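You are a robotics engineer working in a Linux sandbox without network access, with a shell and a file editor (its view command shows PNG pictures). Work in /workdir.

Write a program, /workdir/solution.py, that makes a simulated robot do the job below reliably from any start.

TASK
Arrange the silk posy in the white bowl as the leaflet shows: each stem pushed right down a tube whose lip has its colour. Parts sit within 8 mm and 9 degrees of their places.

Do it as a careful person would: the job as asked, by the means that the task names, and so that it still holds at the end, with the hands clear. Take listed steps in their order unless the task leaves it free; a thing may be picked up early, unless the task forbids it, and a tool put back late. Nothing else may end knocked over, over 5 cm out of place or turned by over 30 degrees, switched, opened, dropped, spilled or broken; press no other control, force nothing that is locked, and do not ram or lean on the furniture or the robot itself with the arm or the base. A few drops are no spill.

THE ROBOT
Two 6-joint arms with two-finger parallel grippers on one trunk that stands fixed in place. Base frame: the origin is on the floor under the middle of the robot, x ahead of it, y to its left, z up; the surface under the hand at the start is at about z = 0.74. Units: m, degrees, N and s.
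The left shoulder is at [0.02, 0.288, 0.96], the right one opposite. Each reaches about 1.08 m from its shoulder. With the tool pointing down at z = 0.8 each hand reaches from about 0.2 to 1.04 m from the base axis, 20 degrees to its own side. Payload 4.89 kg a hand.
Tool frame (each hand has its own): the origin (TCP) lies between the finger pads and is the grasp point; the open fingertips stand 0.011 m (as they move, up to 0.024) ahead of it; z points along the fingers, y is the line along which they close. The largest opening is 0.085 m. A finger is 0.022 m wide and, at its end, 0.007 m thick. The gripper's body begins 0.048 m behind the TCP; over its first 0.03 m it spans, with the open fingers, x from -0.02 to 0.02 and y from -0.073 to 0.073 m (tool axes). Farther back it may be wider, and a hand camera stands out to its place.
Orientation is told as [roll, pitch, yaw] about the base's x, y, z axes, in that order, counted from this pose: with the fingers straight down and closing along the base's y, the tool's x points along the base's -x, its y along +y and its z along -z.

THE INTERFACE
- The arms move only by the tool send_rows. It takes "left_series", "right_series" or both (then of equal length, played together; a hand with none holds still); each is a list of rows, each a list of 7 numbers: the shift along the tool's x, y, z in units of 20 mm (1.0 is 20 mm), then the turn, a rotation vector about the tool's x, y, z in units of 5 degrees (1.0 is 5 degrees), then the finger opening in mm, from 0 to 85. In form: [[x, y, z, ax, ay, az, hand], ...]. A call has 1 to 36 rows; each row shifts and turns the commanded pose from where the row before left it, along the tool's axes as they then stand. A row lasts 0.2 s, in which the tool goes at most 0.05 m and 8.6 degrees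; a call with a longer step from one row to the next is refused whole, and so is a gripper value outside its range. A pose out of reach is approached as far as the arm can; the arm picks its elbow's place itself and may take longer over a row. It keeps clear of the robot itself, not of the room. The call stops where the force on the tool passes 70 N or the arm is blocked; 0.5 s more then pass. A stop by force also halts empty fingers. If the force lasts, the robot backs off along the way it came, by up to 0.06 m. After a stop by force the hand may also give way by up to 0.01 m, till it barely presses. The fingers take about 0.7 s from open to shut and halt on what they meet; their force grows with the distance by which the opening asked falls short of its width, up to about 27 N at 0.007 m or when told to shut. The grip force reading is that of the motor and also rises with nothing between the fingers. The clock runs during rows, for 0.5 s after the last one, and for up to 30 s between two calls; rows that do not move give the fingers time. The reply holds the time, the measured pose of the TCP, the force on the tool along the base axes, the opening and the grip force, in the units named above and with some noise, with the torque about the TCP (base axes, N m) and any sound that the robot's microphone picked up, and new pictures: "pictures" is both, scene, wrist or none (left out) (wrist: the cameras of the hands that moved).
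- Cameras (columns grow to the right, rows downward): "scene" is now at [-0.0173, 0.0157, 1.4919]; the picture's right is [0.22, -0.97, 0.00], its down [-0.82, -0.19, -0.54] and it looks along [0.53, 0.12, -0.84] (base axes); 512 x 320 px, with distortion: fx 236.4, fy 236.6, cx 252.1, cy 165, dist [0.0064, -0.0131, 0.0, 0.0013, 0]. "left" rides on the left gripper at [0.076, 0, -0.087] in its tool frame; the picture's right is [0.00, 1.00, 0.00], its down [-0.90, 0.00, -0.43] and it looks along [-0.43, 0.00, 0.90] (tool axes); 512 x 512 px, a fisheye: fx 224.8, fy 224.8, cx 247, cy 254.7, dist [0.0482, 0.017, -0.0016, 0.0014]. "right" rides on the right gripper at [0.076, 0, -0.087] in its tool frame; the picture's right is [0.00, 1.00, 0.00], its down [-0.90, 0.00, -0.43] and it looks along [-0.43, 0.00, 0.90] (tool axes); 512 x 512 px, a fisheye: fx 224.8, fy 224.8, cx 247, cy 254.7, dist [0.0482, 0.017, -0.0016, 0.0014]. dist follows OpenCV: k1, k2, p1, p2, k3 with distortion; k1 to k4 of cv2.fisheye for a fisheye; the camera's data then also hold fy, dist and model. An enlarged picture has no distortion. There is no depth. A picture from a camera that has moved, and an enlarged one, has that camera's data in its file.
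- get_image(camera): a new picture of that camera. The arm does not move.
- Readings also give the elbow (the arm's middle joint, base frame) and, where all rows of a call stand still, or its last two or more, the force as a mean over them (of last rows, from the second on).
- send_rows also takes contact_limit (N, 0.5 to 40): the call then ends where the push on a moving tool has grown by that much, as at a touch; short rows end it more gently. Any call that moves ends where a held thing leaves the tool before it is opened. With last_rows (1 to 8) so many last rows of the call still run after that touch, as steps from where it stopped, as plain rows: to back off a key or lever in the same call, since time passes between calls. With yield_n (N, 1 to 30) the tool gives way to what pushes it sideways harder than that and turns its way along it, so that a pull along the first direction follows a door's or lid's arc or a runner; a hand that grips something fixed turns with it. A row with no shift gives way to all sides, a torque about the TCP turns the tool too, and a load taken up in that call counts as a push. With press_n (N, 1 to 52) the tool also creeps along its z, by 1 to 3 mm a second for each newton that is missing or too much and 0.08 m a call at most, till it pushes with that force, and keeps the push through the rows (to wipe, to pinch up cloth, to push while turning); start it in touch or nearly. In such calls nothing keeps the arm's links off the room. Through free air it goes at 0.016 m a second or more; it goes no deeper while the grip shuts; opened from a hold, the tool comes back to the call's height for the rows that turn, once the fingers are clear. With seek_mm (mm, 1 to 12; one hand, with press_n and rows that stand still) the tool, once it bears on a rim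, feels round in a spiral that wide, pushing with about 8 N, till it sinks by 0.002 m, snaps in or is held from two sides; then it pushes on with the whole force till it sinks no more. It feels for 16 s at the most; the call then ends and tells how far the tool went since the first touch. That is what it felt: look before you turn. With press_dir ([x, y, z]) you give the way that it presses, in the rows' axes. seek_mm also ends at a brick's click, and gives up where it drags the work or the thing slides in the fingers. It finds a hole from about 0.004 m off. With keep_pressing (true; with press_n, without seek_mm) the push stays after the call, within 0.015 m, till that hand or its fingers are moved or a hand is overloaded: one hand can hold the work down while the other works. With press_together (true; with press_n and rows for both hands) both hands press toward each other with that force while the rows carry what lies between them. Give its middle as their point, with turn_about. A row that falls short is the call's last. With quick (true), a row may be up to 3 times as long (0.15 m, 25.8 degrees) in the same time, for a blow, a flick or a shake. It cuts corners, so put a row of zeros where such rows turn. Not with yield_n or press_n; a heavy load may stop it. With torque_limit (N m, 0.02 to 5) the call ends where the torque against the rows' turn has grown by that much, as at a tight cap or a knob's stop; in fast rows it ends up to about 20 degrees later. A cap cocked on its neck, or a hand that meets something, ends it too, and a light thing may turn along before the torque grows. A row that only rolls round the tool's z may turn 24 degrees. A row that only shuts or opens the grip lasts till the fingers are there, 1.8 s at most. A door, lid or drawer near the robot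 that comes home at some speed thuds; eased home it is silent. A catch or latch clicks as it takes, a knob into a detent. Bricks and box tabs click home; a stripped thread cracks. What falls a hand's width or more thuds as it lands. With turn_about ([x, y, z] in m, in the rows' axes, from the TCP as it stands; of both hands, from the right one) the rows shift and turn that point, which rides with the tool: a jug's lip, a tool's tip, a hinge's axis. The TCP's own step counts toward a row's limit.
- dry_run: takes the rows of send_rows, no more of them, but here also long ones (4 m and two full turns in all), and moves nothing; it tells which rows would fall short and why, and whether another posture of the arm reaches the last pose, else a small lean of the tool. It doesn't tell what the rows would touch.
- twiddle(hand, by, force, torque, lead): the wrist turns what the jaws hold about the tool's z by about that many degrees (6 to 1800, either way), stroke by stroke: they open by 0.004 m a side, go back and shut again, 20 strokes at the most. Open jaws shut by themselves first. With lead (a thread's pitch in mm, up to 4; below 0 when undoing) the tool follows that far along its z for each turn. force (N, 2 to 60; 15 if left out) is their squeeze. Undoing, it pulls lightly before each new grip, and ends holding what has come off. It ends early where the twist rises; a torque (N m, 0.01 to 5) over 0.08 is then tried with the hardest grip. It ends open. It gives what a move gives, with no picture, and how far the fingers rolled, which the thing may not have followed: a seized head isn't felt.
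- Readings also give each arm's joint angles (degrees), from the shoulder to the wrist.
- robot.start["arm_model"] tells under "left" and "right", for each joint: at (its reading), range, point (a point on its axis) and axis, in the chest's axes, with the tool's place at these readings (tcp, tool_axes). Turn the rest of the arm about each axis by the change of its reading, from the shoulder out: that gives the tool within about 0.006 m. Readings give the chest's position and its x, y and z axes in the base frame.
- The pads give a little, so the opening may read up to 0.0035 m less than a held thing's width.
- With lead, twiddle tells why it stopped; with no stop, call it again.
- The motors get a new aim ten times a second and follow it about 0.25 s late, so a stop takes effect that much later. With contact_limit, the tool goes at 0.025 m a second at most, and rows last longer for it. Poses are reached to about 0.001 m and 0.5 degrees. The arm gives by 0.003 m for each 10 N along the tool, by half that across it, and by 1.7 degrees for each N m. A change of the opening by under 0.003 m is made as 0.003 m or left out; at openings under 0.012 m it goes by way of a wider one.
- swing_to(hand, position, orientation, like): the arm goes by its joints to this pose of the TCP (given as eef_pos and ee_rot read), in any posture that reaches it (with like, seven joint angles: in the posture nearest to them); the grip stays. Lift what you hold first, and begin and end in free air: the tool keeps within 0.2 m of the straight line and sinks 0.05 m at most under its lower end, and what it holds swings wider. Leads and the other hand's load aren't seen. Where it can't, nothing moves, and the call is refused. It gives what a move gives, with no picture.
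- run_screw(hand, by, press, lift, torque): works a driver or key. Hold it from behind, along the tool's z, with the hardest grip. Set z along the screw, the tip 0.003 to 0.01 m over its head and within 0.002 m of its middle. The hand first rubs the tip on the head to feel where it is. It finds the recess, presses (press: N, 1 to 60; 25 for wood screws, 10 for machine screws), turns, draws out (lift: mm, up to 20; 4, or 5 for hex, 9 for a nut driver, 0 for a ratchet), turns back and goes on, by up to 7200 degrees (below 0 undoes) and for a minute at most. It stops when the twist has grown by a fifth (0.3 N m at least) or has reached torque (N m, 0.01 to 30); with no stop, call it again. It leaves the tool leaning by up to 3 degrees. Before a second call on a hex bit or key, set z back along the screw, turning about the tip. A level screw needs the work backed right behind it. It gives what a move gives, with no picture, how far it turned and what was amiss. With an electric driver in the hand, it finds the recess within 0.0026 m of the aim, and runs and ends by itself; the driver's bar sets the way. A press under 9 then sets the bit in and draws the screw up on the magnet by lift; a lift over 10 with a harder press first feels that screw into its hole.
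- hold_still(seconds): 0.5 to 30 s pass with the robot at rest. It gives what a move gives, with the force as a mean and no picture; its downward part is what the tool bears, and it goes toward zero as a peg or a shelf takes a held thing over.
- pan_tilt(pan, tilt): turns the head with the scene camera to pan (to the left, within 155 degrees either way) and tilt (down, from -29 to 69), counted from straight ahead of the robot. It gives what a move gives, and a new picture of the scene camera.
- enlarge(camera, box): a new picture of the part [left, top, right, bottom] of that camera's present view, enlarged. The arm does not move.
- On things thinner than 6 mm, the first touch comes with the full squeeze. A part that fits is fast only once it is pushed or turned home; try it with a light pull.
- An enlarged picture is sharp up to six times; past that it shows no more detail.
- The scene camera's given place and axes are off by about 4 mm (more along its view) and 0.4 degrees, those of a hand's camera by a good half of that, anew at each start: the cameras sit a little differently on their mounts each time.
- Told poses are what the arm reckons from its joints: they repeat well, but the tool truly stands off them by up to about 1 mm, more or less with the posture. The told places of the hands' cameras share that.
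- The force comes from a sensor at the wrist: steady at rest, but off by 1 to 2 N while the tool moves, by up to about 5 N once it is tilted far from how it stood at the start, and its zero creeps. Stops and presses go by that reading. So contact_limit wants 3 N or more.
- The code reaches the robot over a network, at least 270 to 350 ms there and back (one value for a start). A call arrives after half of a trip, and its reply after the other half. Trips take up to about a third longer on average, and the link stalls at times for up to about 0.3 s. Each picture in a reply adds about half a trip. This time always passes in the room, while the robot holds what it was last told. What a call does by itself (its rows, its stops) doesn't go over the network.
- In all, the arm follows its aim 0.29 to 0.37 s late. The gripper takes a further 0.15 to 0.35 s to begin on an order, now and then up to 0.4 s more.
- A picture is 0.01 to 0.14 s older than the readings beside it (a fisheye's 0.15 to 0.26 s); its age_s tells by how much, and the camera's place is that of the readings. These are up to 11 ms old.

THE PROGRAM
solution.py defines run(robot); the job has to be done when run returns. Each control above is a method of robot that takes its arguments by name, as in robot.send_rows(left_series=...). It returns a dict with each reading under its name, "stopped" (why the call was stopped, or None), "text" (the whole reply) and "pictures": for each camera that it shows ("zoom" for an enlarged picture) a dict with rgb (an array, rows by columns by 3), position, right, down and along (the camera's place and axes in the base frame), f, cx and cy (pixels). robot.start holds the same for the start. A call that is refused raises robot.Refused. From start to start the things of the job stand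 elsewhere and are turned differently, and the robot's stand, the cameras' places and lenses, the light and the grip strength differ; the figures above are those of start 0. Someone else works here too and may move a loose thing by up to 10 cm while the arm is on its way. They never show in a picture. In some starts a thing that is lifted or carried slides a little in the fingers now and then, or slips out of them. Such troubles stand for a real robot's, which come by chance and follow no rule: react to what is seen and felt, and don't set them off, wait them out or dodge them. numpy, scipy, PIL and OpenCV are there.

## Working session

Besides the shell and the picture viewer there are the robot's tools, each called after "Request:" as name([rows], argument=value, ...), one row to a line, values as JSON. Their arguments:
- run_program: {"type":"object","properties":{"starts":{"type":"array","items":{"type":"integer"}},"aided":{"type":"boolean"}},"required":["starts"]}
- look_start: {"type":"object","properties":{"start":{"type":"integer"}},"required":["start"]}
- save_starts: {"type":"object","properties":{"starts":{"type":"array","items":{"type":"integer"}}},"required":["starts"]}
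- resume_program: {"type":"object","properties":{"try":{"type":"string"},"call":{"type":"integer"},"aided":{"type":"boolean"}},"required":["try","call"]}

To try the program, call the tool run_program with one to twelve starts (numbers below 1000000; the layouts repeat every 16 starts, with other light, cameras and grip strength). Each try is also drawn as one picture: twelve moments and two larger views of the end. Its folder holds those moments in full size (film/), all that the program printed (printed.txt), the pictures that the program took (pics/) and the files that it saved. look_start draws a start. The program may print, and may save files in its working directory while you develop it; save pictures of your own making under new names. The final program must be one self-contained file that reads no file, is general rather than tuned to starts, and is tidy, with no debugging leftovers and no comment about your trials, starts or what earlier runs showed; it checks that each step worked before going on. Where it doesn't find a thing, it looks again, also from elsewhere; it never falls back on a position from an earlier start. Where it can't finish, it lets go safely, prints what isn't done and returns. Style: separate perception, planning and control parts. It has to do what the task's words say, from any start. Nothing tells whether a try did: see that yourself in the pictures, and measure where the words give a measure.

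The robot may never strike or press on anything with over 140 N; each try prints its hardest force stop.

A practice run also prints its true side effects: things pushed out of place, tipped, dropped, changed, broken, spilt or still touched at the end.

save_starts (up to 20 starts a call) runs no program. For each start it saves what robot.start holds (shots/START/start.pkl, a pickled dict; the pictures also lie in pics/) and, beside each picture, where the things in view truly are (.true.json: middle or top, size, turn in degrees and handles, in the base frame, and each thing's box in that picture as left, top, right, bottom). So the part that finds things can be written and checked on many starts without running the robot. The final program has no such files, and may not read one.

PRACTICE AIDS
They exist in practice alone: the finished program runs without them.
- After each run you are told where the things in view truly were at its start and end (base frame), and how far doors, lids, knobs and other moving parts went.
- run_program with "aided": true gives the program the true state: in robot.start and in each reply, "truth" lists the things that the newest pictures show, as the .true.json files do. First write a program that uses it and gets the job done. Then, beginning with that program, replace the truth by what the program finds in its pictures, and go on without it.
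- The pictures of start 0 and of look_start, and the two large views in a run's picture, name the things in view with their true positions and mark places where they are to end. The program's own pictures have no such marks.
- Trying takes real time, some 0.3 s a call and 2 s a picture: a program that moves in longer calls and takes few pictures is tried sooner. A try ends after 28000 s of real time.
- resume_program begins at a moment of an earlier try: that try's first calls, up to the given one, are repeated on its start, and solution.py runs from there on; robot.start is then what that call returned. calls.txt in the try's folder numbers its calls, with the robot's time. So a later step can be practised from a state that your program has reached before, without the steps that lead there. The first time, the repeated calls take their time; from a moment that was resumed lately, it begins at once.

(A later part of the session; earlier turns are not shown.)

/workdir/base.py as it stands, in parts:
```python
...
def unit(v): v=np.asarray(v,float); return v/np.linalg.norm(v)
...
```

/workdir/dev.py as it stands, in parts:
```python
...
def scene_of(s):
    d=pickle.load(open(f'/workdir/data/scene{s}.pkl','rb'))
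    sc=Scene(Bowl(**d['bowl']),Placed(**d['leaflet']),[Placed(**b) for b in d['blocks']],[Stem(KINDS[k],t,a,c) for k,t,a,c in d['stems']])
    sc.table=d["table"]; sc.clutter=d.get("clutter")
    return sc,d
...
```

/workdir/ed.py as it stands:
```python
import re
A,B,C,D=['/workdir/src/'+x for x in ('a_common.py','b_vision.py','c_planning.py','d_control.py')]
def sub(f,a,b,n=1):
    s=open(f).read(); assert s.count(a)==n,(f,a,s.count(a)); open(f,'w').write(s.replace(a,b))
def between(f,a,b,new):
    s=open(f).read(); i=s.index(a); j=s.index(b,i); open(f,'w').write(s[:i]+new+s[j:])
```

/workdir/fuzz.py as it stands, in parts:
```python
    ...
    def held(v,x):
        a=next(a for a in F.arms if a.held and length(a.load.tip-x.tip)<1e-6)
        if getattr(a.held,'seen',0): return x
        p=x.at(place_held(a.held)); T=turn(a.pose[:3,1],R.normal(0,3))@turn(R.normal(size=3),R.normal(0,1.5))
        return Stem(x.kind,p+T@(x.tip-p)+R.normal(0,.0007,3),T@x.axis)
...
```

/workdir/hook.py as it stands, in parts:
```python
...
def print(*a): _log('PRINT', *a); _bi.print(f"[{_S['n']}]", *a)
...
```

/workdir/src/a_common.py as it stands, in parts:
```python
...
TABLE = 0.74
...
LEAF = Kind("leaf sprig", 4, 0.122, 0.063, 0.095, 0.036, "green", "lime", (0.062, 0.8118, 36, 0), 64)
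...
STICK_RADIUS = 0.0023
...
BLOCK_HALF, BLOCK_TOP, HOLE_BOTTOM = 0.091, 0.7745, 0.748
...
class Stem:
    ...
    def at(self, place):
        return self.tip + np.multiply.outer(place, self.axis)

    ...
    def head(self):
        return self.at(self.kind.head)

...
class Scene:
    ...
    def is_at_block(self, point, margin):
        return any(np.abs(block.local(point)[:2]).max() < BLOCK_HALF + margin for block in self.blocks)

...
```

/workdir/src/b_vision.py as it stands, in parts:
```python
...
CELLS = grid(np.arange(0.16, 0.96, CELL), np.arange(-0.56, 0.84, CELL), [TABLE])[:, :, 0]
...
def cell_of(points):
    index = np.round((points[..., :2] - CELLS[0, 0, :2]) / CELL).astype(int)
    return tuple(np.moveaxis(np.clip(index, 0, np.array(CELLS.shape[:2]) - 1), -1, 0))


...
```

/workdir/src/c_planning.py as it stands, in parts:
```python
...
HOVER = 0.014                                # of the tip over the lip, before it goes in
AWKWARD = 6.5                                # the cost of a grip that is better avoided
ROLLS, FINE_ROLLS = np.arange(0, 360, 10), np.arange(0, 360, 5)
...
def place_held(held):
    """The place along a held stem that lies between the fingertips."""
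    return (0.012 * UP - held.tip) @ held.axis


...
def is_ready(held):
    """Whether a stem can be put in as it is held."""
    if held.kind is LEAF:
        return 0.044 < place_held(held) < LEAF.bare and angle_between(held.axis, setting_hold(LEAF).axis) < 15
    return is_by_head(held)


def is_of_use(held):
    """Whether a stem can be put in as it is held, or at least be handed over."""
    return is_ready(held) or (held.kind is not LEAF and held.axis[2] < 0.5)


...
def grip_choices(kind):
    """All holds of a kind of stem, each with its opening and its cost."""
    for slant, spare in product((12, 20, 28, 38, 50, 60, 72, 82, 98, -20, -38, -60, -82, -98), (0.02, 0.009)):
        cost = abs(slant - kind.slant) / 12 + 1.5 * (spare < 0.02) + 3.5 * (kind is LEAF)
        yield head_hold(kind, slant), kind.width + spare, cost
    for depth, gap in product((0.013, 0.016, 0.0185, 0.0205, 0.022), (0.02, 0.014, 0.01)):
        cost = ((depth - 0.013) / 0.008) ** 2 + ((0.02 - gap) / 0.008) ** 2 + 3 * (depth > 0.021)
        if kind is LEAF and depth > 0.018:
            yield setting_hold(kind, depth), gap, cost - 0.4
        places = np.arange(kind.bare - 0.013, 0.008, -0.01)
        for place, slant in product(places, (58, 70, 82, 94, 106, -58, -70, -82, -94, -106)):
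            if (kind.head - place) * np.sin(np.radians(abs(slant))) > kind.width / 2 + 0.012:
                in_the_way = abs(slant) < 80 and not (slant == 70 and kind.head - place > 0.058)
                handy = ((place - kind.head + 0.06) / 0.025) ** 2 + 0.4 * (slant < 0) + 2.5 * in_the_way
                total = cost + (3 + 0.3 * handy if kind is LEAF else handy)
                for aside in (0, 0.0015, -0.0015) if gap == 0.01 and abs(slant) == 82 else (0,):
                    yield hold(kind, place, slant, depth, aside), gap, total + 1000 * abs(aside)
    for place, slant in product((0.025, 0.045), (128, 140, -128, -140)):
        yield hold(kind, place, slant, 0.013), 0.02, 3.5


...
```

```bash
cd /workdir; cmp solution.py final_c.py && echo same; sed -n '/^class Template/,$p' src/b_vision.py; ls runs/048_start70/pics | wc -l;  ls runs/046_start70/pics | wc -l
```

```text
same
class Template:
    """Probes in and round a stem's image: each has a place on the stem and offsets across and along
    that image. The stick and its tip ought to be green, the head of its own colour, and the probes
    just outside of them not."""
    WEIGHTS = np.array([0.5, -0.45, 0.12, -0.12, 0.38, -0.2])
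    STICK_FIRST = WEIGHTS * [1, 1, 1, 1, 0.25, 0.25]
    UNSEEN = np.array([0.3, 0.3, 0.7, 0.1, 0.3, 0.3])
    HEAD = 4  # the group of the probes on the head

    def __init__(self, kind):
        def row(places, across=(0.0,)):
            return grid(places, across, [0.0]).reshape(-1, 3)

        def ring(radius, bearings):
            return np.column_stack([np.full(len(bearings), kind.head), radius * heading(bearings)[:, [1, 0]]])

        stick, end = np.linspace(0.004, kind.bare, 12), np.array([0.001, 0.0025, 0.005])
        groups = [row(stick, [-0.0015, 0.0015]), row(stick, [-0.0035, 0.0035]), row(end), row(-end)]
        if kind is LEAF:
            groups += [row(np.linspace(0.078, 0.108, 5), [-0.007, 0, 0.007]), ring(0.031, np.arange(-120, 121, 30))]
        elif kind is LAVENDER:
            groups += [row(np.linspace(0.073, 0.116, 6), [-0.003, 0.003]),
                       np.vstack([row([0.085, 0.105], [-0.011, 0.011]),
                                  grid([0.073], [-0.002, 0.002], [-0.008]).reshape(-1, 3),
                                  grid([0.116], [-0.002, 0.002], [0.008]).reshape(-1, 3)])]
        else:
            groups += [ring(0.011, np.arange(0, 360, 40)), ring(kind.width / 2 + 0.003, np.arange(0, 360, 30))]
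        self.kind, self.probes = kind, np.vstack(groups)
        self.member = np.repeat(np.eye(len(groups)), [len(group) for group in groups], 0)
        self.on_stick = self.member[:, :self.HEAD].any(1)

    def points(self, view, tips, axes):
        sight = unit(tips + axes * self.kind.length / 2 - view.place)
        across = unit(np.cross(axes, sight))
        return tips[:, None] + self.probes @ np.stack([axes, across, np.cross(sight, across)], 1)

    def usable(self, view, stem, scene):
        """The probes that neither the scene nor the stem's own head hides."""
        points = self.points(view, stem.tip[None], stem.axis[None])[0]
        beside_head = length(np.cross(stem.head - view.place, unit(points - view.place))) > 0.5 * self.kind.width
        return (beside_head | ~self.on_stick) & ~hidden(view, points, scene)

    def fit(self, views, usable, tips, axes):
        """For each stem, the mean evidence in each group of probes."""
        doubt = 0.15 * self.member.sum(0)
        total, count, split = np.tile(doubt * self.UNSEEN, (len(tips), 1)), doubt, self.on_stick.sum()
        for view, mask in zip(views, usable):
            points = self.points(view, tips, axes)
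            values = np.hstack([view.sample("stick", points[:, :split]),
                                view.sample(self.kind.colour, points[:, split:])])
            seen = np.isfinite(values) & mask
            total, count = total + np.where(seen, values, 0) @ self.member, count + seen @ self.member
        return total / count


TEMPLATES = {kind: Template(kind) for kind in KINDS}


def refine_stem(views, stem, scene=None, spread=0.003, rounds=10, weights=Template.WEIGHTS):
    """The stem moved to where it fits the views best."""
    template = TEMPLATES[stem.kind]
    views = [view for view in views if view.shows(stem.at(np.array([0, 0.5, 1]) * stem.kind.length)).any()]
    usable = [template.usable(view, stem, scene) for view in views]
    heights, in_hole = (-np.inf, np.inf), scene and stem.is_upright and scene.is_at_block(stem.at(0.035), -0.008)
    if in_hole:
        heights = (HOLE_BOTTOM, HOLE_BOTTOM)
    elif scene and scene.table[cell_of(stem.tip)]:
        heights = (TABLE, TABLE) if stem.is_upright else (TABLE + STICK_RADIUS, np.inf)
    sideways = frame(stem.axis, np.roll(stem.axis, 1) + [0.1, 0.2, -0.3]).T

    def poses(shifts):
        tips = stem.tip + shifts[:, :3] @ sideways
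        tips[:, 2] = np.clip(tips[:, 2], *heights)
        heads = tips + UP if in_hole else stem.head + shifts[:, [3, 4, 2]] @ sideways
        return tips, unit(heads - tips)

    def fits(shifts):
        return template.fit(views, usable, *poses(shifts))

    best = maximise(lambda shifts: fits(shifts) @ weights, np.zeros(5), np.full(5, spread), rounds, 120)[0][None]
    tips, axes = poses(best)
    return Stem(stem.kind, tips[0], axes[0], float(fits(best)[0] @ Template.WEIGHTS))


def measure_stem(views, stem, scene):
    """A loose stem as it lies near where it is expected, or None."""
    tries = [refine_stem(views, stem, scene, spread) for spread in (0.003, 0.006, 0.012)]
    if max(each.score for each in tries) < 0.62:
        others = [other for other in scene.loose if other is not stem] + scene.posy()
        nearby = find_stems(views, scene, length(CELLS - stem.head * [1, 1, 0] - TABLE * UP) < 0.08, [stem.kind])
        tries += [each for each in nearby if not is_ghost(views, each, others)]
    best = max(tries, key=lambda each: each.score - 2 * length(each.head - stem.head))
    best = refine_stem(views, best, scene, 0.0015, 10, Template.STICK_FIRST)
    return best if best.score > 0.38 else None


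def shows_tip(view, stem):
    """Whether a stick ends about where the stem's tip appears."""
    inside, beyond = view.sample("stick", stem.at(np.outer([1, -1], [0.007, 0.01, 0.013, 0.016])))
    return pooled(inside) - pooled(beyond) > 0.3


def measure_held(views, stem):
    """A stem in a hand as it is near where it is expected, or None."""
    spreads = (0.002, 0.005, 0.012, 0.012, 0.02)
    tries = [refine_stem(views, stem, None, spread, 12, Template.STICK_FIRST) for spread in spreads]
    tries = [refine_stem(views, each, None, 0.0015, 12, Template.STICK_FIRST) for each in tries]
    tries = [each for each in tries if each.score > 0.4 and all(shows_tip(view, each) for view in views)]
    return max(tries, key=lambda each: each.score - 2 * length(each.head - stem.head), default=None)


def is_seated(views, stem):
    """Whether the views show the head of such a stem in that place."""
    template = TEMPLATES[stem.kind]
    usable = [template.usable(view, stem, None) for view in views]
    return template.fit(views, usable, stem.tip[None], stem.axis[None])[0, Template.HEAD] > 0.5


def find_table(views):
    """The cells of the table top."""
    wood = evidence(views, "wood", CELLS) > 0.5
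    rows, columns = (ndimage.binary_fill_holes(wood.mean(axis) > 0.6 * wood.mean(axis).max()) for axis in (1, 0))
    return np.outer(rows, columns)


def find_clutter(views, scene):
    """Places at the back of the table where something bigger than a flower stands."""
    behind = ndimage.binary_erosion(scene.table.any(0), iterations=5) & (CELLS[..., 0] > scene.bowl.x + 0.16)
    if scene.leaflet:
        behind &= np.abs(scene.leaflet.local(CELLS)[..., 1]) > LEAFLET_WIDTH / 2 + 0.06
    covered = behind & (evidence(views, "wood", CELLS, 1.0) < 0.25)
    return CELLS[::5, ::5][ndimage.binary_opening(covered, np.ones((9, 13)), border_value=1)[::5, ::5]]


def head_candidates(views, scene, region, kinds):
    """Kinds and places that have the head's colour, over the head's size, in all views."""
    heights = np.arange(0.75, 0.89, 0.01)
    points = CELLS[region] + UP * (heights[:, None, None] - TABLE)
    clear = [view.shows(points) for view in views]
    for view, mask in zip(views, clear):
        mask[mask] = ~hidden(view, points[mask], scene)
    seen = np.sum(clear, 0)
    for kind in kinds:
        total = np.zeros(seen.shape)
        for view, mask in zip(views, clear):
            total[mask] += np.nan_to_num(view.sample(kind.colour, points[mask]))
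        volume = np.zeros((len(heights), *region.shape))
        volume[:, region] = total / (seen + 0.5)
        size = 2 * int(0.3 * kind.width / CELL) + 1
        volume = ndimage.uniform_filter(volume, (1, size, size)) - 0.7 * ndimage.uniform_filter(volume, (1, 21, 21))
        for _ in range(3 * kind.count + 3):
            k, i, j = np.unravel_index(volume.argmax(), volume.shape)
            if volume[k, i, j] < 0.3:
                break
            yield kind, CELLS[i, j] + UP * (heights[k] - TABLE)
            volume[max(k - 3, 0):k + 4, length(CELLS - CELLS[i, j]) < 0.02] = 0


def stems_from_head(views, kind, head, scene):
    """The stems that fit best with their head near that place."""
    rise = np.linspace(-1, 1, 4000)
    axes = heading(np.arange(len(rise)) * 137.508) * np.sqrt(1 - rise ** 2)[:, None] + UP * rise[:, None]
    axes = axes[head[2] - rise * kind.head > TABLE - 0.03]
    points = head - axes[:, None] * (kind.head - np.linspace(0.005, kind.bare, 8))[:, None]
    fits = [np.where(hidden(view, points, scene), np.nan, view.sample("near a stick", points)) for view in views]
    fit = pooled(fits, 0.3).mean(1)
    guesses = []
    while len(guesses) < 3 and fit.max() > 0.4:
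        axis = axes[fit.argmax()]
        guesses.append(Stem(kind, head - axis * kind.head, axis))
        fit[angle_between(axes, axis) < 25] = 0
    if head[2] > TABLE + 0.6 * kind.head:
        guesses.append(Stem(kind, np.append(head[:2], HOLE_BOTTOM), UP))
    return [refine_stem(views, guess, scene, 0.004, 7) for guess in guesses]


def is_supported(stem, scene):
    """Whether a stem can rest like that: it stands at a block, or its lower end is on something."""
    if stem.is_upright:
        return scene.is_at_block(stem.tip, 0.015)
    return TABLE - 0.03 < min(stem.tip[2], stem.head[2] - stem.kind.width / 2) < BLOCK_TOP + 0.015


def is_ghost(views, stem, others):
    """Whether nearly all of the stem's image belongs to the other stems."""
    if not others:
        return False
    centres, radii = spheres_of(others)
    points = stem.at(np.linspace(0, stem.kind.length, 20))
    taken = []
    for view in views:
        miss = length(np.cross((centres - view.place)[:, None], unit(points - view.place)))
        taken.append(np.where(view.shows(points), np.any(miss < radii[:, None] + 0.002, 0), np.nan))
    return pooled(taken, 1).mean() > 0.7 or any(length(stem.head - other.head) < 0.012 for other in others)


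def find_stems(views, scene, region, kinds=KINDS):
    """The loose stems over that region of the table, the clearest first."""
    found = []
    for kind, head in head_candidates(views, scene, region, kinds):
        found += stems_from_head([view for view in views if view.shows(head)], kind, head, scene)
    found = [refine_stem(views, stem, scene, 0.002) for stem in found if stem.score > 0.3]
    stems = []
    for stem in sorted(found, key=lambda stem: -stem.score):
        if stem.score > 0.3 and is_supported(stem, scene) and not is_ghost(views, stem, stems + scene.posy()):
            stems.append(stem)
    return stems
2
0ls: cannot access 'runs/046_start70/pics': No such file or directory
```

```bash
cd /workdir; export OMP_NUM_THREADS=1; python3 - <<'E'
from dev import *
sc,d=scene_of(6); xs=CELLS[:,0,0][sc.table.any(1)]; print(xs.min(),xs.max())
for s in sc.loose:
    if s.tip[0]<.31: print(s.kind.name,s.tip.round(4),s.head.round(4),sc.table[cell_of(s.tip)])
E
ls runs/*/dev.txt | wc -l; grep -h -A0 "  stem .*\[0\.3[0-9]* .*truth-me" runs/0{16,18,22,32,33}*/dev.txt | awk '{print}' | grep -E "z \[-" | cut -c1-220 | head -30; grep -n "cream rose \[0.3[56][0-9]* *0.0[67]" runs/*start22/dev.txt runs/*start6/dev.txt 2>/dev/null | cut -c1-260
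```

```text
0.30000000000000016 0.8200000000000006
cream rose [0.2563 0.0692 0.7359] [0.3644 0.0668 0.761 ] False
pink rose [ 0.3065 -0.2297  0.7423] [ 0.4278 -0.2761  0.7599] True
48
[ 144  320.6]   stem cream rose [0.35  0.485 0.763] score 0.75 dtip [0.3, 1.2, -2.5] dhead [0.2, -0.4, -6.8] z [-5.9, 16.4] truth-me [1.1, 0.1, 1.4] along 1.0
[ 253  583.9]   stem cream rose [0.35  0.485 0.756] score 0.84 dtip [0.2, -0.5, 0.9] dhead [0.2, -1.1, -1.3] z [-5.1, 15.1] truth-me [0.9, 1.0, 1.7] along 0.3
[ 575 1322.9]   stem cream rose [0.35  0.484 0.755] score 0.92 dtip [-7.4, -3.2, -2.6] dhead [-2.8, 3.6, 3.2] z [-7.7, 18.2] truth-me [1.7, -0.6, 0.1] along 1.7
[ 614 1392.8]   stem cream rose [0.324 0.47  0.764] score 0.91 dtip [1.4, 0.3, -1.7] dhead [0.7, -1.6, -5.6] z [-12.9, 17.9] truth-me [1.2, -1.0, -0.5] along 1.3
[ 412  944.1]   stem cream rose [0.363 0.065 0.76 ] score 0.91 dtip [-1.2, -0.8, 0.6] dhead [-0.6, 0.2, -1.7] z [-7.8, 18.5] truth-me [1.2, 0.2, 0.0] along 1.2
[ 129  283.1]   stem cream rose [0.35  0.486 0.762] score 0.85 dtip [0.3, 0.4, 2.7] dhead [0.7, 0.7, 2.3] z [-3.9, 24.5] truth-me [0.1, -1.2, -4.1] along -0.1
[ 226  505.3]   stem cream rose [0.351 0.487 0.764] score 0.89 dtip [-0.8, 0.4, -2.0] dhead [-0.8, -1.3, -6.8] z [-5.9, 17.7] truth-me [0.9, -0.6, 0.6] along 1.2
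[ 232  515.9]   stem cream rose [0.35  0.486 0.758] score 0.84 dtip [0.8, -0.2, 2.0] dhead [0.8, 2.5, 9.2] z [-3.9, 26.9] truth-me [0.1, -2.0, -5.5] along -0.2
[ 483 1086.1]   stem cream rose [0.351 0.488 0.767] score 0.87 dtip [-0.3, -0.3, -1.5] dhead [-0.4, -3.1, -9.0] z [-5.3, 17.9] truth-me [0.5, -0.1, 0.2] along 0.4
runs/018_start22/dev.txt:175:[ 412  944.1]   stem cream rose [0.363 0.065 0.76 ] score 0.91 dtip [-1.2, -0.8, 0.6] dhead [-0.6, 0.2, -1.7] z [-7.8, 18.5] truth-me [1.2, 0.2, 0.0] along 1.2
runs/018_start22/dev.txt:177:[ 415  951.5] GRIP left cream rose [0.363 0.065 0.758] pl 71.2 sl 82.0 side 0.0 at [-1.2, -0.0, 20.3] score 0.71 gap 0.02 cost 1.5 tilt 6
runs/012_start6/dev.txt:167:[ 374  866.5]   stem cream rose [0.364 0.066 0.759] score 0.88 dtip [-0.6, -0.8, -2.1] dhead [-1.0, -0.2, -0.2] z [-7.4, 18.9] truth-me [0.8, -0.1, -0.4] along 0.7
runs/012_start6/dev.txt:168:[ 374  866.5] GRIP left cream rose [0.363 0.066 0.759] pl 71.2 sl 82.0 side -0.0 at [-1.2, 0.0, 20.3] score 0.74 gap 0.02 cost 1.5 tilt 6
runs/012_start6/dev.txt:174:[ 413  941.6]   stem cream rose [0.364 0.061 0.76 ] score 0.89 dtip [0.3, -0.7, -1.0] dhead [0.5, -0.7, -1.8] z [-6.9, 18.0] truth-me [0.4, -0.0, -0.1] along 0.3
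runs/012_start6/dev.txt:175:[ 413  941.6] GRIP left cream rose [0.365 0.061 0.758] pl 71.2 sl -82.0 side -0.0 at [1.2, 0.0, 20.3] score 0.72 gap 0.02 cost 1.9 tilt 5
```

```bash
cd /workdir; export OMP_NUM_THREADS=1; ls -la data | head -8; cat > e14.py <<'E'
from ed import *
sub(B,'''    """The stem moved to where it fits the views best."""
''','''    """The stem moved to where it fits the views best. Its tip is not below the table; where that juts
    out over the edge, its head rests on the table."""
''')
sub(B,'''    heights, in_hole = (-np.inf, np.inf), scene and stem.is_upright and scene.is_at_block(stem.at(0.035), -0.008)
''','''    in_hole = scene and stem.is_upright and scene.is_at_block(stem.at(0.035), -0.008)
    heights, head_height = (-np.inf, np.inf), np.inf
''')
sub(B,'''(TABLE + STICK_RADIUS, np.inf)
    sideways''','''(TABLE + STICK_RADIUS, np.inf)
    elif scene and stem.head[2] < BLOCK_TOP:
        head_height = TABLE + stem.kind.width / 2
    sideways''')
sub(B,'''        return tips, unit(heads - tips)
''','''        heads[:, 2] = np.minimum(heads[:, 2], head_height)
        return tips, unit(heads - tips)
''')
sub(C,'''    """Whether a stem can be put in as it is held, or at least be handed over."""
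    return is_ready(held) or (held.kind is not LEAF and held.axis[2] < 0.5)
''','''    """Whether a stem can be put in as it is held, or at least be measured and handed over."""
    return is_ready(held) or (held.kind is not LEAF and held.axis[2] < 0.5 and place_held(held) > NEAR_TIP)
''')
sub(C,'''                handy = ((place - kind.head + 0.06) / 0.025) ** 2 + 0.4 * (slant < 0) + 2.5 * in_the_way
''','''                handy = (((place - kind.head + 0.06) / 0.025) ** 2 + 0.4 * (slant < 0) + 2.5 * in_the_way
                         + (place < NEAR_TIP))
''')
sub(C,'''AWKWARD = 6.5 ''','''NEAR_TIP = 0.023                             # fingers that hold a stick nearer to its tip hide that
AWKWARD = 6.5 ''')
E
python3 e14.py; cat t3.py
```

```text
total 259152
drwxr-xr-x  2 agent agent     4096 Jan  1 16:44 .
drwxr-xr-x 18 agent agent     4096 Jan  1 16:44 ..
-rw-r--r--  1 agent agent   184277 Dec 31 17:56 calib.pkl
-rw-r--r--  1 agent agent   332523 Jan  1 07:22 held0.pkl
-rw-r--r--  1 agent agent   314124 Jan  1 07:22 held1.pkl
-rw-r--r--  1 agent agent   637953 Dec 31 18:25 scene0.pkl
-rw-r--r--  1 agent agent   637953 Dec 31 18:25 scene1.pkl
from dev import *
for s in map(int,sys.argv[1:]):
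    S,C,b,T=loadc(s); t0=time.time()
    sc=Scene(b,find_leaflet(S),find_blocks(S)); sc.table=find_table(S); st=find_stems(S,sc,ndimage.binary_dilation(find_table(S),iterations=12)); o=[]
    for k in KINDS:
        o.append('| '+k.name[:4])
        for x in st:
            if x.kind is k:
                c=x.at(k.length/2); ts=[length(np.array(t['centre'])-c) for t in T if t['name']==k.name]
                e=min(ts+[1]); o.append(f"{x.score*100:.0f}"+('' if e<.007 else f'(e{e*1000:.0f})' if e<.03 else '?'))
    print(s,len(sc.blocks),round(time.time()-t0),*o)
    pickle.dump([(KINDS.index(x.kind),x.tip,x.axis,x.score) for x in st],open(f'data/stems{s}.pkl','wb'))
```

```bash
cd /workdir && ls && diff -r src src_v10 ; cmp solution.py final_c.py && echo same; cat all.sh; ls runs 2>/dev/null | tail
```

```text
all.sh
base.py
build.py
data
dbg.py
depths.py
dev.py
e1.py
e10.py
e11.py
e12.py
e13.py
e14.py
e2.py
e3.py
e4.py
e5.py
e6.py
e7.py
e8.py
e9.py
ed.py
ev.py
exp1.py
exp2.py
exp3.py
exp4.py
exp5.py
f1.txt
f2.txt
final_a.py
final_b.py
final_c.py
fitbowl.py
fitbowl2.py
fuzz.py
grips.py
hist.py
hook.py
hook_short.py
mkx.py
mock.py
mont.py
o1.txt
o2.txt
pics
q.py
runs
shots
solution.py
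src
src_v1
src_v10
src_v2
src_v3
src_v4
src_v6
src_v7
src_v8
src_v9
start0
t.py
t10.py
t10_new.txt
t11.py
t12.py
t13.py
t14.py
t15.py
t16.py
t17.py
t18.py
t19.py
t2.py
t20.py
t21.py
t22.py
t23.py
t24.py
t25.py
t26.py
t27.py
t28.py
t3.py
t30.py
t31.py
t32.py
t33.py
t34.py
t35.py
t36.py
t37.py
t38.py
t39.py
t3_old.txt
t4.py
t40.py
t41.py
t42.py
t43.py
t44.py
t45.py
t46.py
t47.py
t48.py
t49.py
t5.py
t50.py
t51.py
t6.py
t7.py
t8.py
t9.py
v
verify.py
x1.py
x2.py
x3.py
x4.py
x5.py
xbase.py
diff -r src/b_vision.py src_v10/b_vision.py
377,378c377
<     """The stem moved to where it fits the views best. Its tip is not below the table; where that juts
<     out over the edge, its head rests on the table."""
---
>     """The stem moved to where it fits the views best."""
382,383c381
<     in_hole = scene and stem.is_upright and scene.is_at_block(stem.at(0.035), -0.008)
<     heights, head_height = (-np.inf, np.inf), np.inf
---
>     heights, in_hole = (-np.inf, np.inf), scene and stem.is_upright and scene.is_at_block(stem.at(0.035), -0.008)
388,389d385
<     elif scene and stem.head[2] < BLOCK_TOP:
<         head_height = TABLE + stem.kind.width / 2
396d391
<         heads[:, 2] = np.minimum(heads[:, 2], head_height)
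diff -r src/c_planning.py src_v10/c_planning.py
17d16
< NEAR_TIP = 0.023                             # fingers that hold a stick nearer to its tip hide that
335,336c334,335
<     """Whether a stem can be put in as it is held, or at least be measured and handed over."""
<     return is_ready(held) or (held.kind is not LEAF and held.axis[2] < 0.5 and place_held(held) > NEAR_TIP)
---
>     """Whether a stem can be put in as it is held, or at least be handed over."""
>     return is_ready(held) or (held.kind is not LEAF and held.axis[2] < 0.5)
366,367c365
<                 handy = (((place - kind.head + 0.06) / 0.025) ** 2 + 0.4 * (slant < 0) + 2.5 * in_the_way
<                          + (place < NEAR_TIP))
---
>                 handy = ((place - kind.head + 0.06) / 0.025) ** 2 + 0.4 * (slant < 0) + 2.5 * in_the_way
same
python3 $1 0 1 2 3 4 5 6 7 > o1.txt 2>&1 & python3 $1 8 9 10 11 12 13 14 15 > o2.txt 2>&1; wait; cat o1.txt o2.txt
044_start66
044_start67
044_start68
044_start69
044_start70
044_start71
045_start70
046_start70
047_start70
048_start70
```

```bash
cd /workdir && export OMP_NUM_THREADS=1 && awk 'length>120' src/*.py; time bash all.sh t3.py > t3_new.txt; diff t3_old.txt t3_new.txt | head -40; tail -20 t3_new.txt
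```

```text
1,16c1,16
< 0 2 8 | leaf 71 67 62 57 | lave 53 51 49 47 | crea 73 66 66 63 | pink 80? 74 64 57 | red  60?
< 1 2 7 | leaf 73 72(e10) 71 66 45? | lave 51 50 49 42 | crea 70 67 67 63 | pink 70 57 56? 55 | red  62?
< 2 2 8 | leaf 74 67 59 59 36? | lave 51 50 49 42 | crea 70 64 62 61 | pink 65 64 62 53? | red  63?
< 3 2 10 | leaf 72 65 65 59 | lave 52 52 48 42 | crea 74 66 66 63 | pink 72 68? 68 65 38? 35? | red  67?
< 4 2 9 | leaf 75 69 66 62 | lave 51 48 47 46 | crea 70 66 63 59 | pink 68 64 63 58? | red  66?
< 5 2 10 | leaf 73 68 62 61 | lave 51 49 49 45 | crea 66 66 58 54 | pink 65 65 63 60? | red  55?
< 6 2 8 | leaf 72 64 58 52(e10) 43? 40(e29) | lave 53 48 47 46 | crea 72 66 62 58 | pink 70 62? 57 52 | red  55?
< 7 2 8 | leaf 72 71 66 59 | lave 54 54 53 50 | crea 77 70 69 66 | pink 76 66 65 64? | red  64?
< 8 2 9 | leaf 66 65 61 57 | lave 52 49 49 45 | crea 69 67 62 54 | pink 69 69 66? 62 | red  60?
< 9 2 9 | leaf 70 70 65 62 34? | lave 52 51 50 46 | crea 73 69 67 64 | pink 74 70 69 65? | red  63?
< 10 2 8 | leaf 68 64 56 55 | lave 49 46 44 44 | crea 73 71 70 58? | pink 68 66 63 54? | red  61?
< 11 2 8 | leaf 64 57 55 54 | lave 49 48 46 45 | crea 72 67 61 49 | pink 65 64 64 57? | red  65? 35?
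< 12 2 9 | leaf 69 66 60 57 | lave 50 48 47 46 | crea 71 66 64 60 | pink 76 72 67 60? | red  63?
< 13 2 10 | leaf 71 70 62 57 40? 36? | lave 53 52 51 42 | crea 70 65 61 50 | pink 66 61? 60 56 | red  66?
< 14 2 10 | leaf 72 58 56 54 | lave 51 48 48 40 | crea 70 65 63 59 | pink 71 69 63? 62 36? | red  71?
< 15 2 8 | leaf 64 59 57 55 37? | lave 52 48 48 46 | crea 68 68 66 60 | pink 68 60? 57 54 | red  67?
---
> 0 2 8 | leaf 79 73 72 65 | lave 58 55 55 53 | crea 76 76 75 74 | pink 81? 78 77 70 | red  76?
> 1 2 6 | leaf 79(e10) 78 76 74 43? | lave 56 54 54 45 | crea 77 73 73 73 | pink 78 72? 71 67 | red  73?
> 2 2 7 | leaf 79 77 75 73 | lave 57 56 54 47 | crea 78 76 75 75 | pink 76 76 74 64? | red  74?
> 3 2 9 | leaf 74 73 71 69 | lave 58 57 54 46 | crea 81 77 74 68 | pink 78 77? 76 74 36? | red  78?
> 4 2 8 | leaf 78 74 73 72 | lave 57 54 52 51 | crea 75 75 73 71 | pink 76 76 75 72? | red  78?
> 5 2 9 | leaf 78 77 74 73 | lave 56 55 54 51 | crea 80 74 71 71 40? | pink 76 75 75? 74 | red  74?
> 6 2 7 | leaf 79 72 70 53 45? 43? | lave 58 53 52 50 | crea 76 73 72 65 | pink 78 75? 66 66 | red  70? 32?
> 7 2 7 | leaf 78 77 74 70 | lave 58 58 57 55 | crea 78 76 75 75 | pink 77 76 74? 73 | red  74?
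> 8 2 8 | leaf 76 72 72 71 | lave 58 54 53 49 | crea 78 76 75 64 | pink 76 76 73? 70 | red  74?
> 9 2 7 | leaf 78 76 73 73 | lave 57 56 54 50 | crea 78 77 75 74 | pink 81 77 76 75? | red  75?
> 10 2 8 | leaf 77 75 70 68 | lave 54 50 48 47 | crea 80 78 76 75 | pink 78 77 73 69? | red  75?
> 11 2 8 | leaf 73 68 66 61 | lave 54 54 51 47 | crea 76 71 69 54 | pink 76 76 74 72? | red  74?
> 12 2 8 | leaf 74 73 70 65 34? | lave 55 51 51 51 | crea 78 77 75 74 | pink 78 75 75 74? 45? | red  74?
> 13 2 9 | leaf 77 74 71 65 40? 36? | lave 57 57 55 46 | crea 78 73 67 55 | pink 75 74 73? 70 | red  70? 36?
> 14 2 8 | leaf 74 68 65 64 35? | lave 55 54 53 44 | crea 74 74 73 71 | pink 75 73 72 72? 36? | red  76?
> 15 2 8 | leaf 74 72 69 67 37? 33? | lave 58 53 52 49 | crea 76 74 73 73 | pink 75 75 74? 70 | red  74?
0 2 8 | leaf 79 73 72 65 | lave 58 55 55 53 | crea 76 76 75 74 | pink 81? 78 77 70 | red  76?
1 2 6 | leaf 79(e10) 78 76 74 43? | lave 56 54 54 45 | crea 77 73 73 73 | pink 78 72? 71 67 | red  73?
2 2 7 | leaf 79 77 75 73 | lave 57 56 54 47 | crea 78 76 75 75 | pink 76 76 74 64? | red  74?
3 2 9 | leaf 74 73 71 69 | lave 58 57 54 46 | crea 81 77 74 68 | pink 78 77? 76 74 36? | red  78?
4 2 8 | leaf 78 74 73 72 | lave 57 54 52 51 | crea 75 75 73 71 | pink 76 76 75 72? | red  78?
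5 2 9 | leaf 78 77 74 73 | lave 56 55 54 51 | crea 80 74 71 71 40? | pink 76 75 75? 74 | red  74?
6 2 7 | leaf 79 72 70 53 45? 43? | lave 58 53 52 50 | crea 76 73 72 65 | pink 78 75? 66 66 | red  70? 32?
7 2 7 | leaf 78 77 74 70 | lave 58 58 57 55 | crea 78 76 75 75 | pink 77 76 74? 73 | red  74?
8 2 8 | leaf 76 72 72 71 | lave 58 54 53 49 | crea 78 76 75 64 | pink 76 76 73? 70 | red  74?
9 2 7 | leaf 78 76 73 73 | lave 57 56 54 50 | crea 78 77 75 74 | pink 81 77 76 75? | red  75?
10 2 8 | leaf 77 75 70 68 | lave 54 50 48 47 | crea 80 78 76 75 | pink 78 77 73 69? | red  75?
11 2 8 | leaf 73 68 66 61 | lave 54 54 51 47 | crea 76 71 69 54 | pink 76 76 74 72? | red  74?
12 2 8 | leaf 74 73 70 65 34? | lave 55 51 51 51 | crea 78 77 75 74 | pink 78 75 75 74? 45? | red  74?
13 2 9 | leaf 77 74 71 65 40? 36? | lave 57 57 55 46 | crea 78 73 67 55 | pink 75 74 73? 70 | red  70? 36?
14 2 8 | leaf 74 68 65 64 35? | lave 55 54 53 44 | crea 74 74 73 71 | pink 75 73 72 72? 36? | red  76?
15 2 8 | leaf 74 72 69 67 37? 33? | lave 58 53 52 49 | crea 76 74 73 73 | pink 75 75 74? 70 | red  74?
real	1m9.043s
user	2m11.956s
sys	0m2.775s
```

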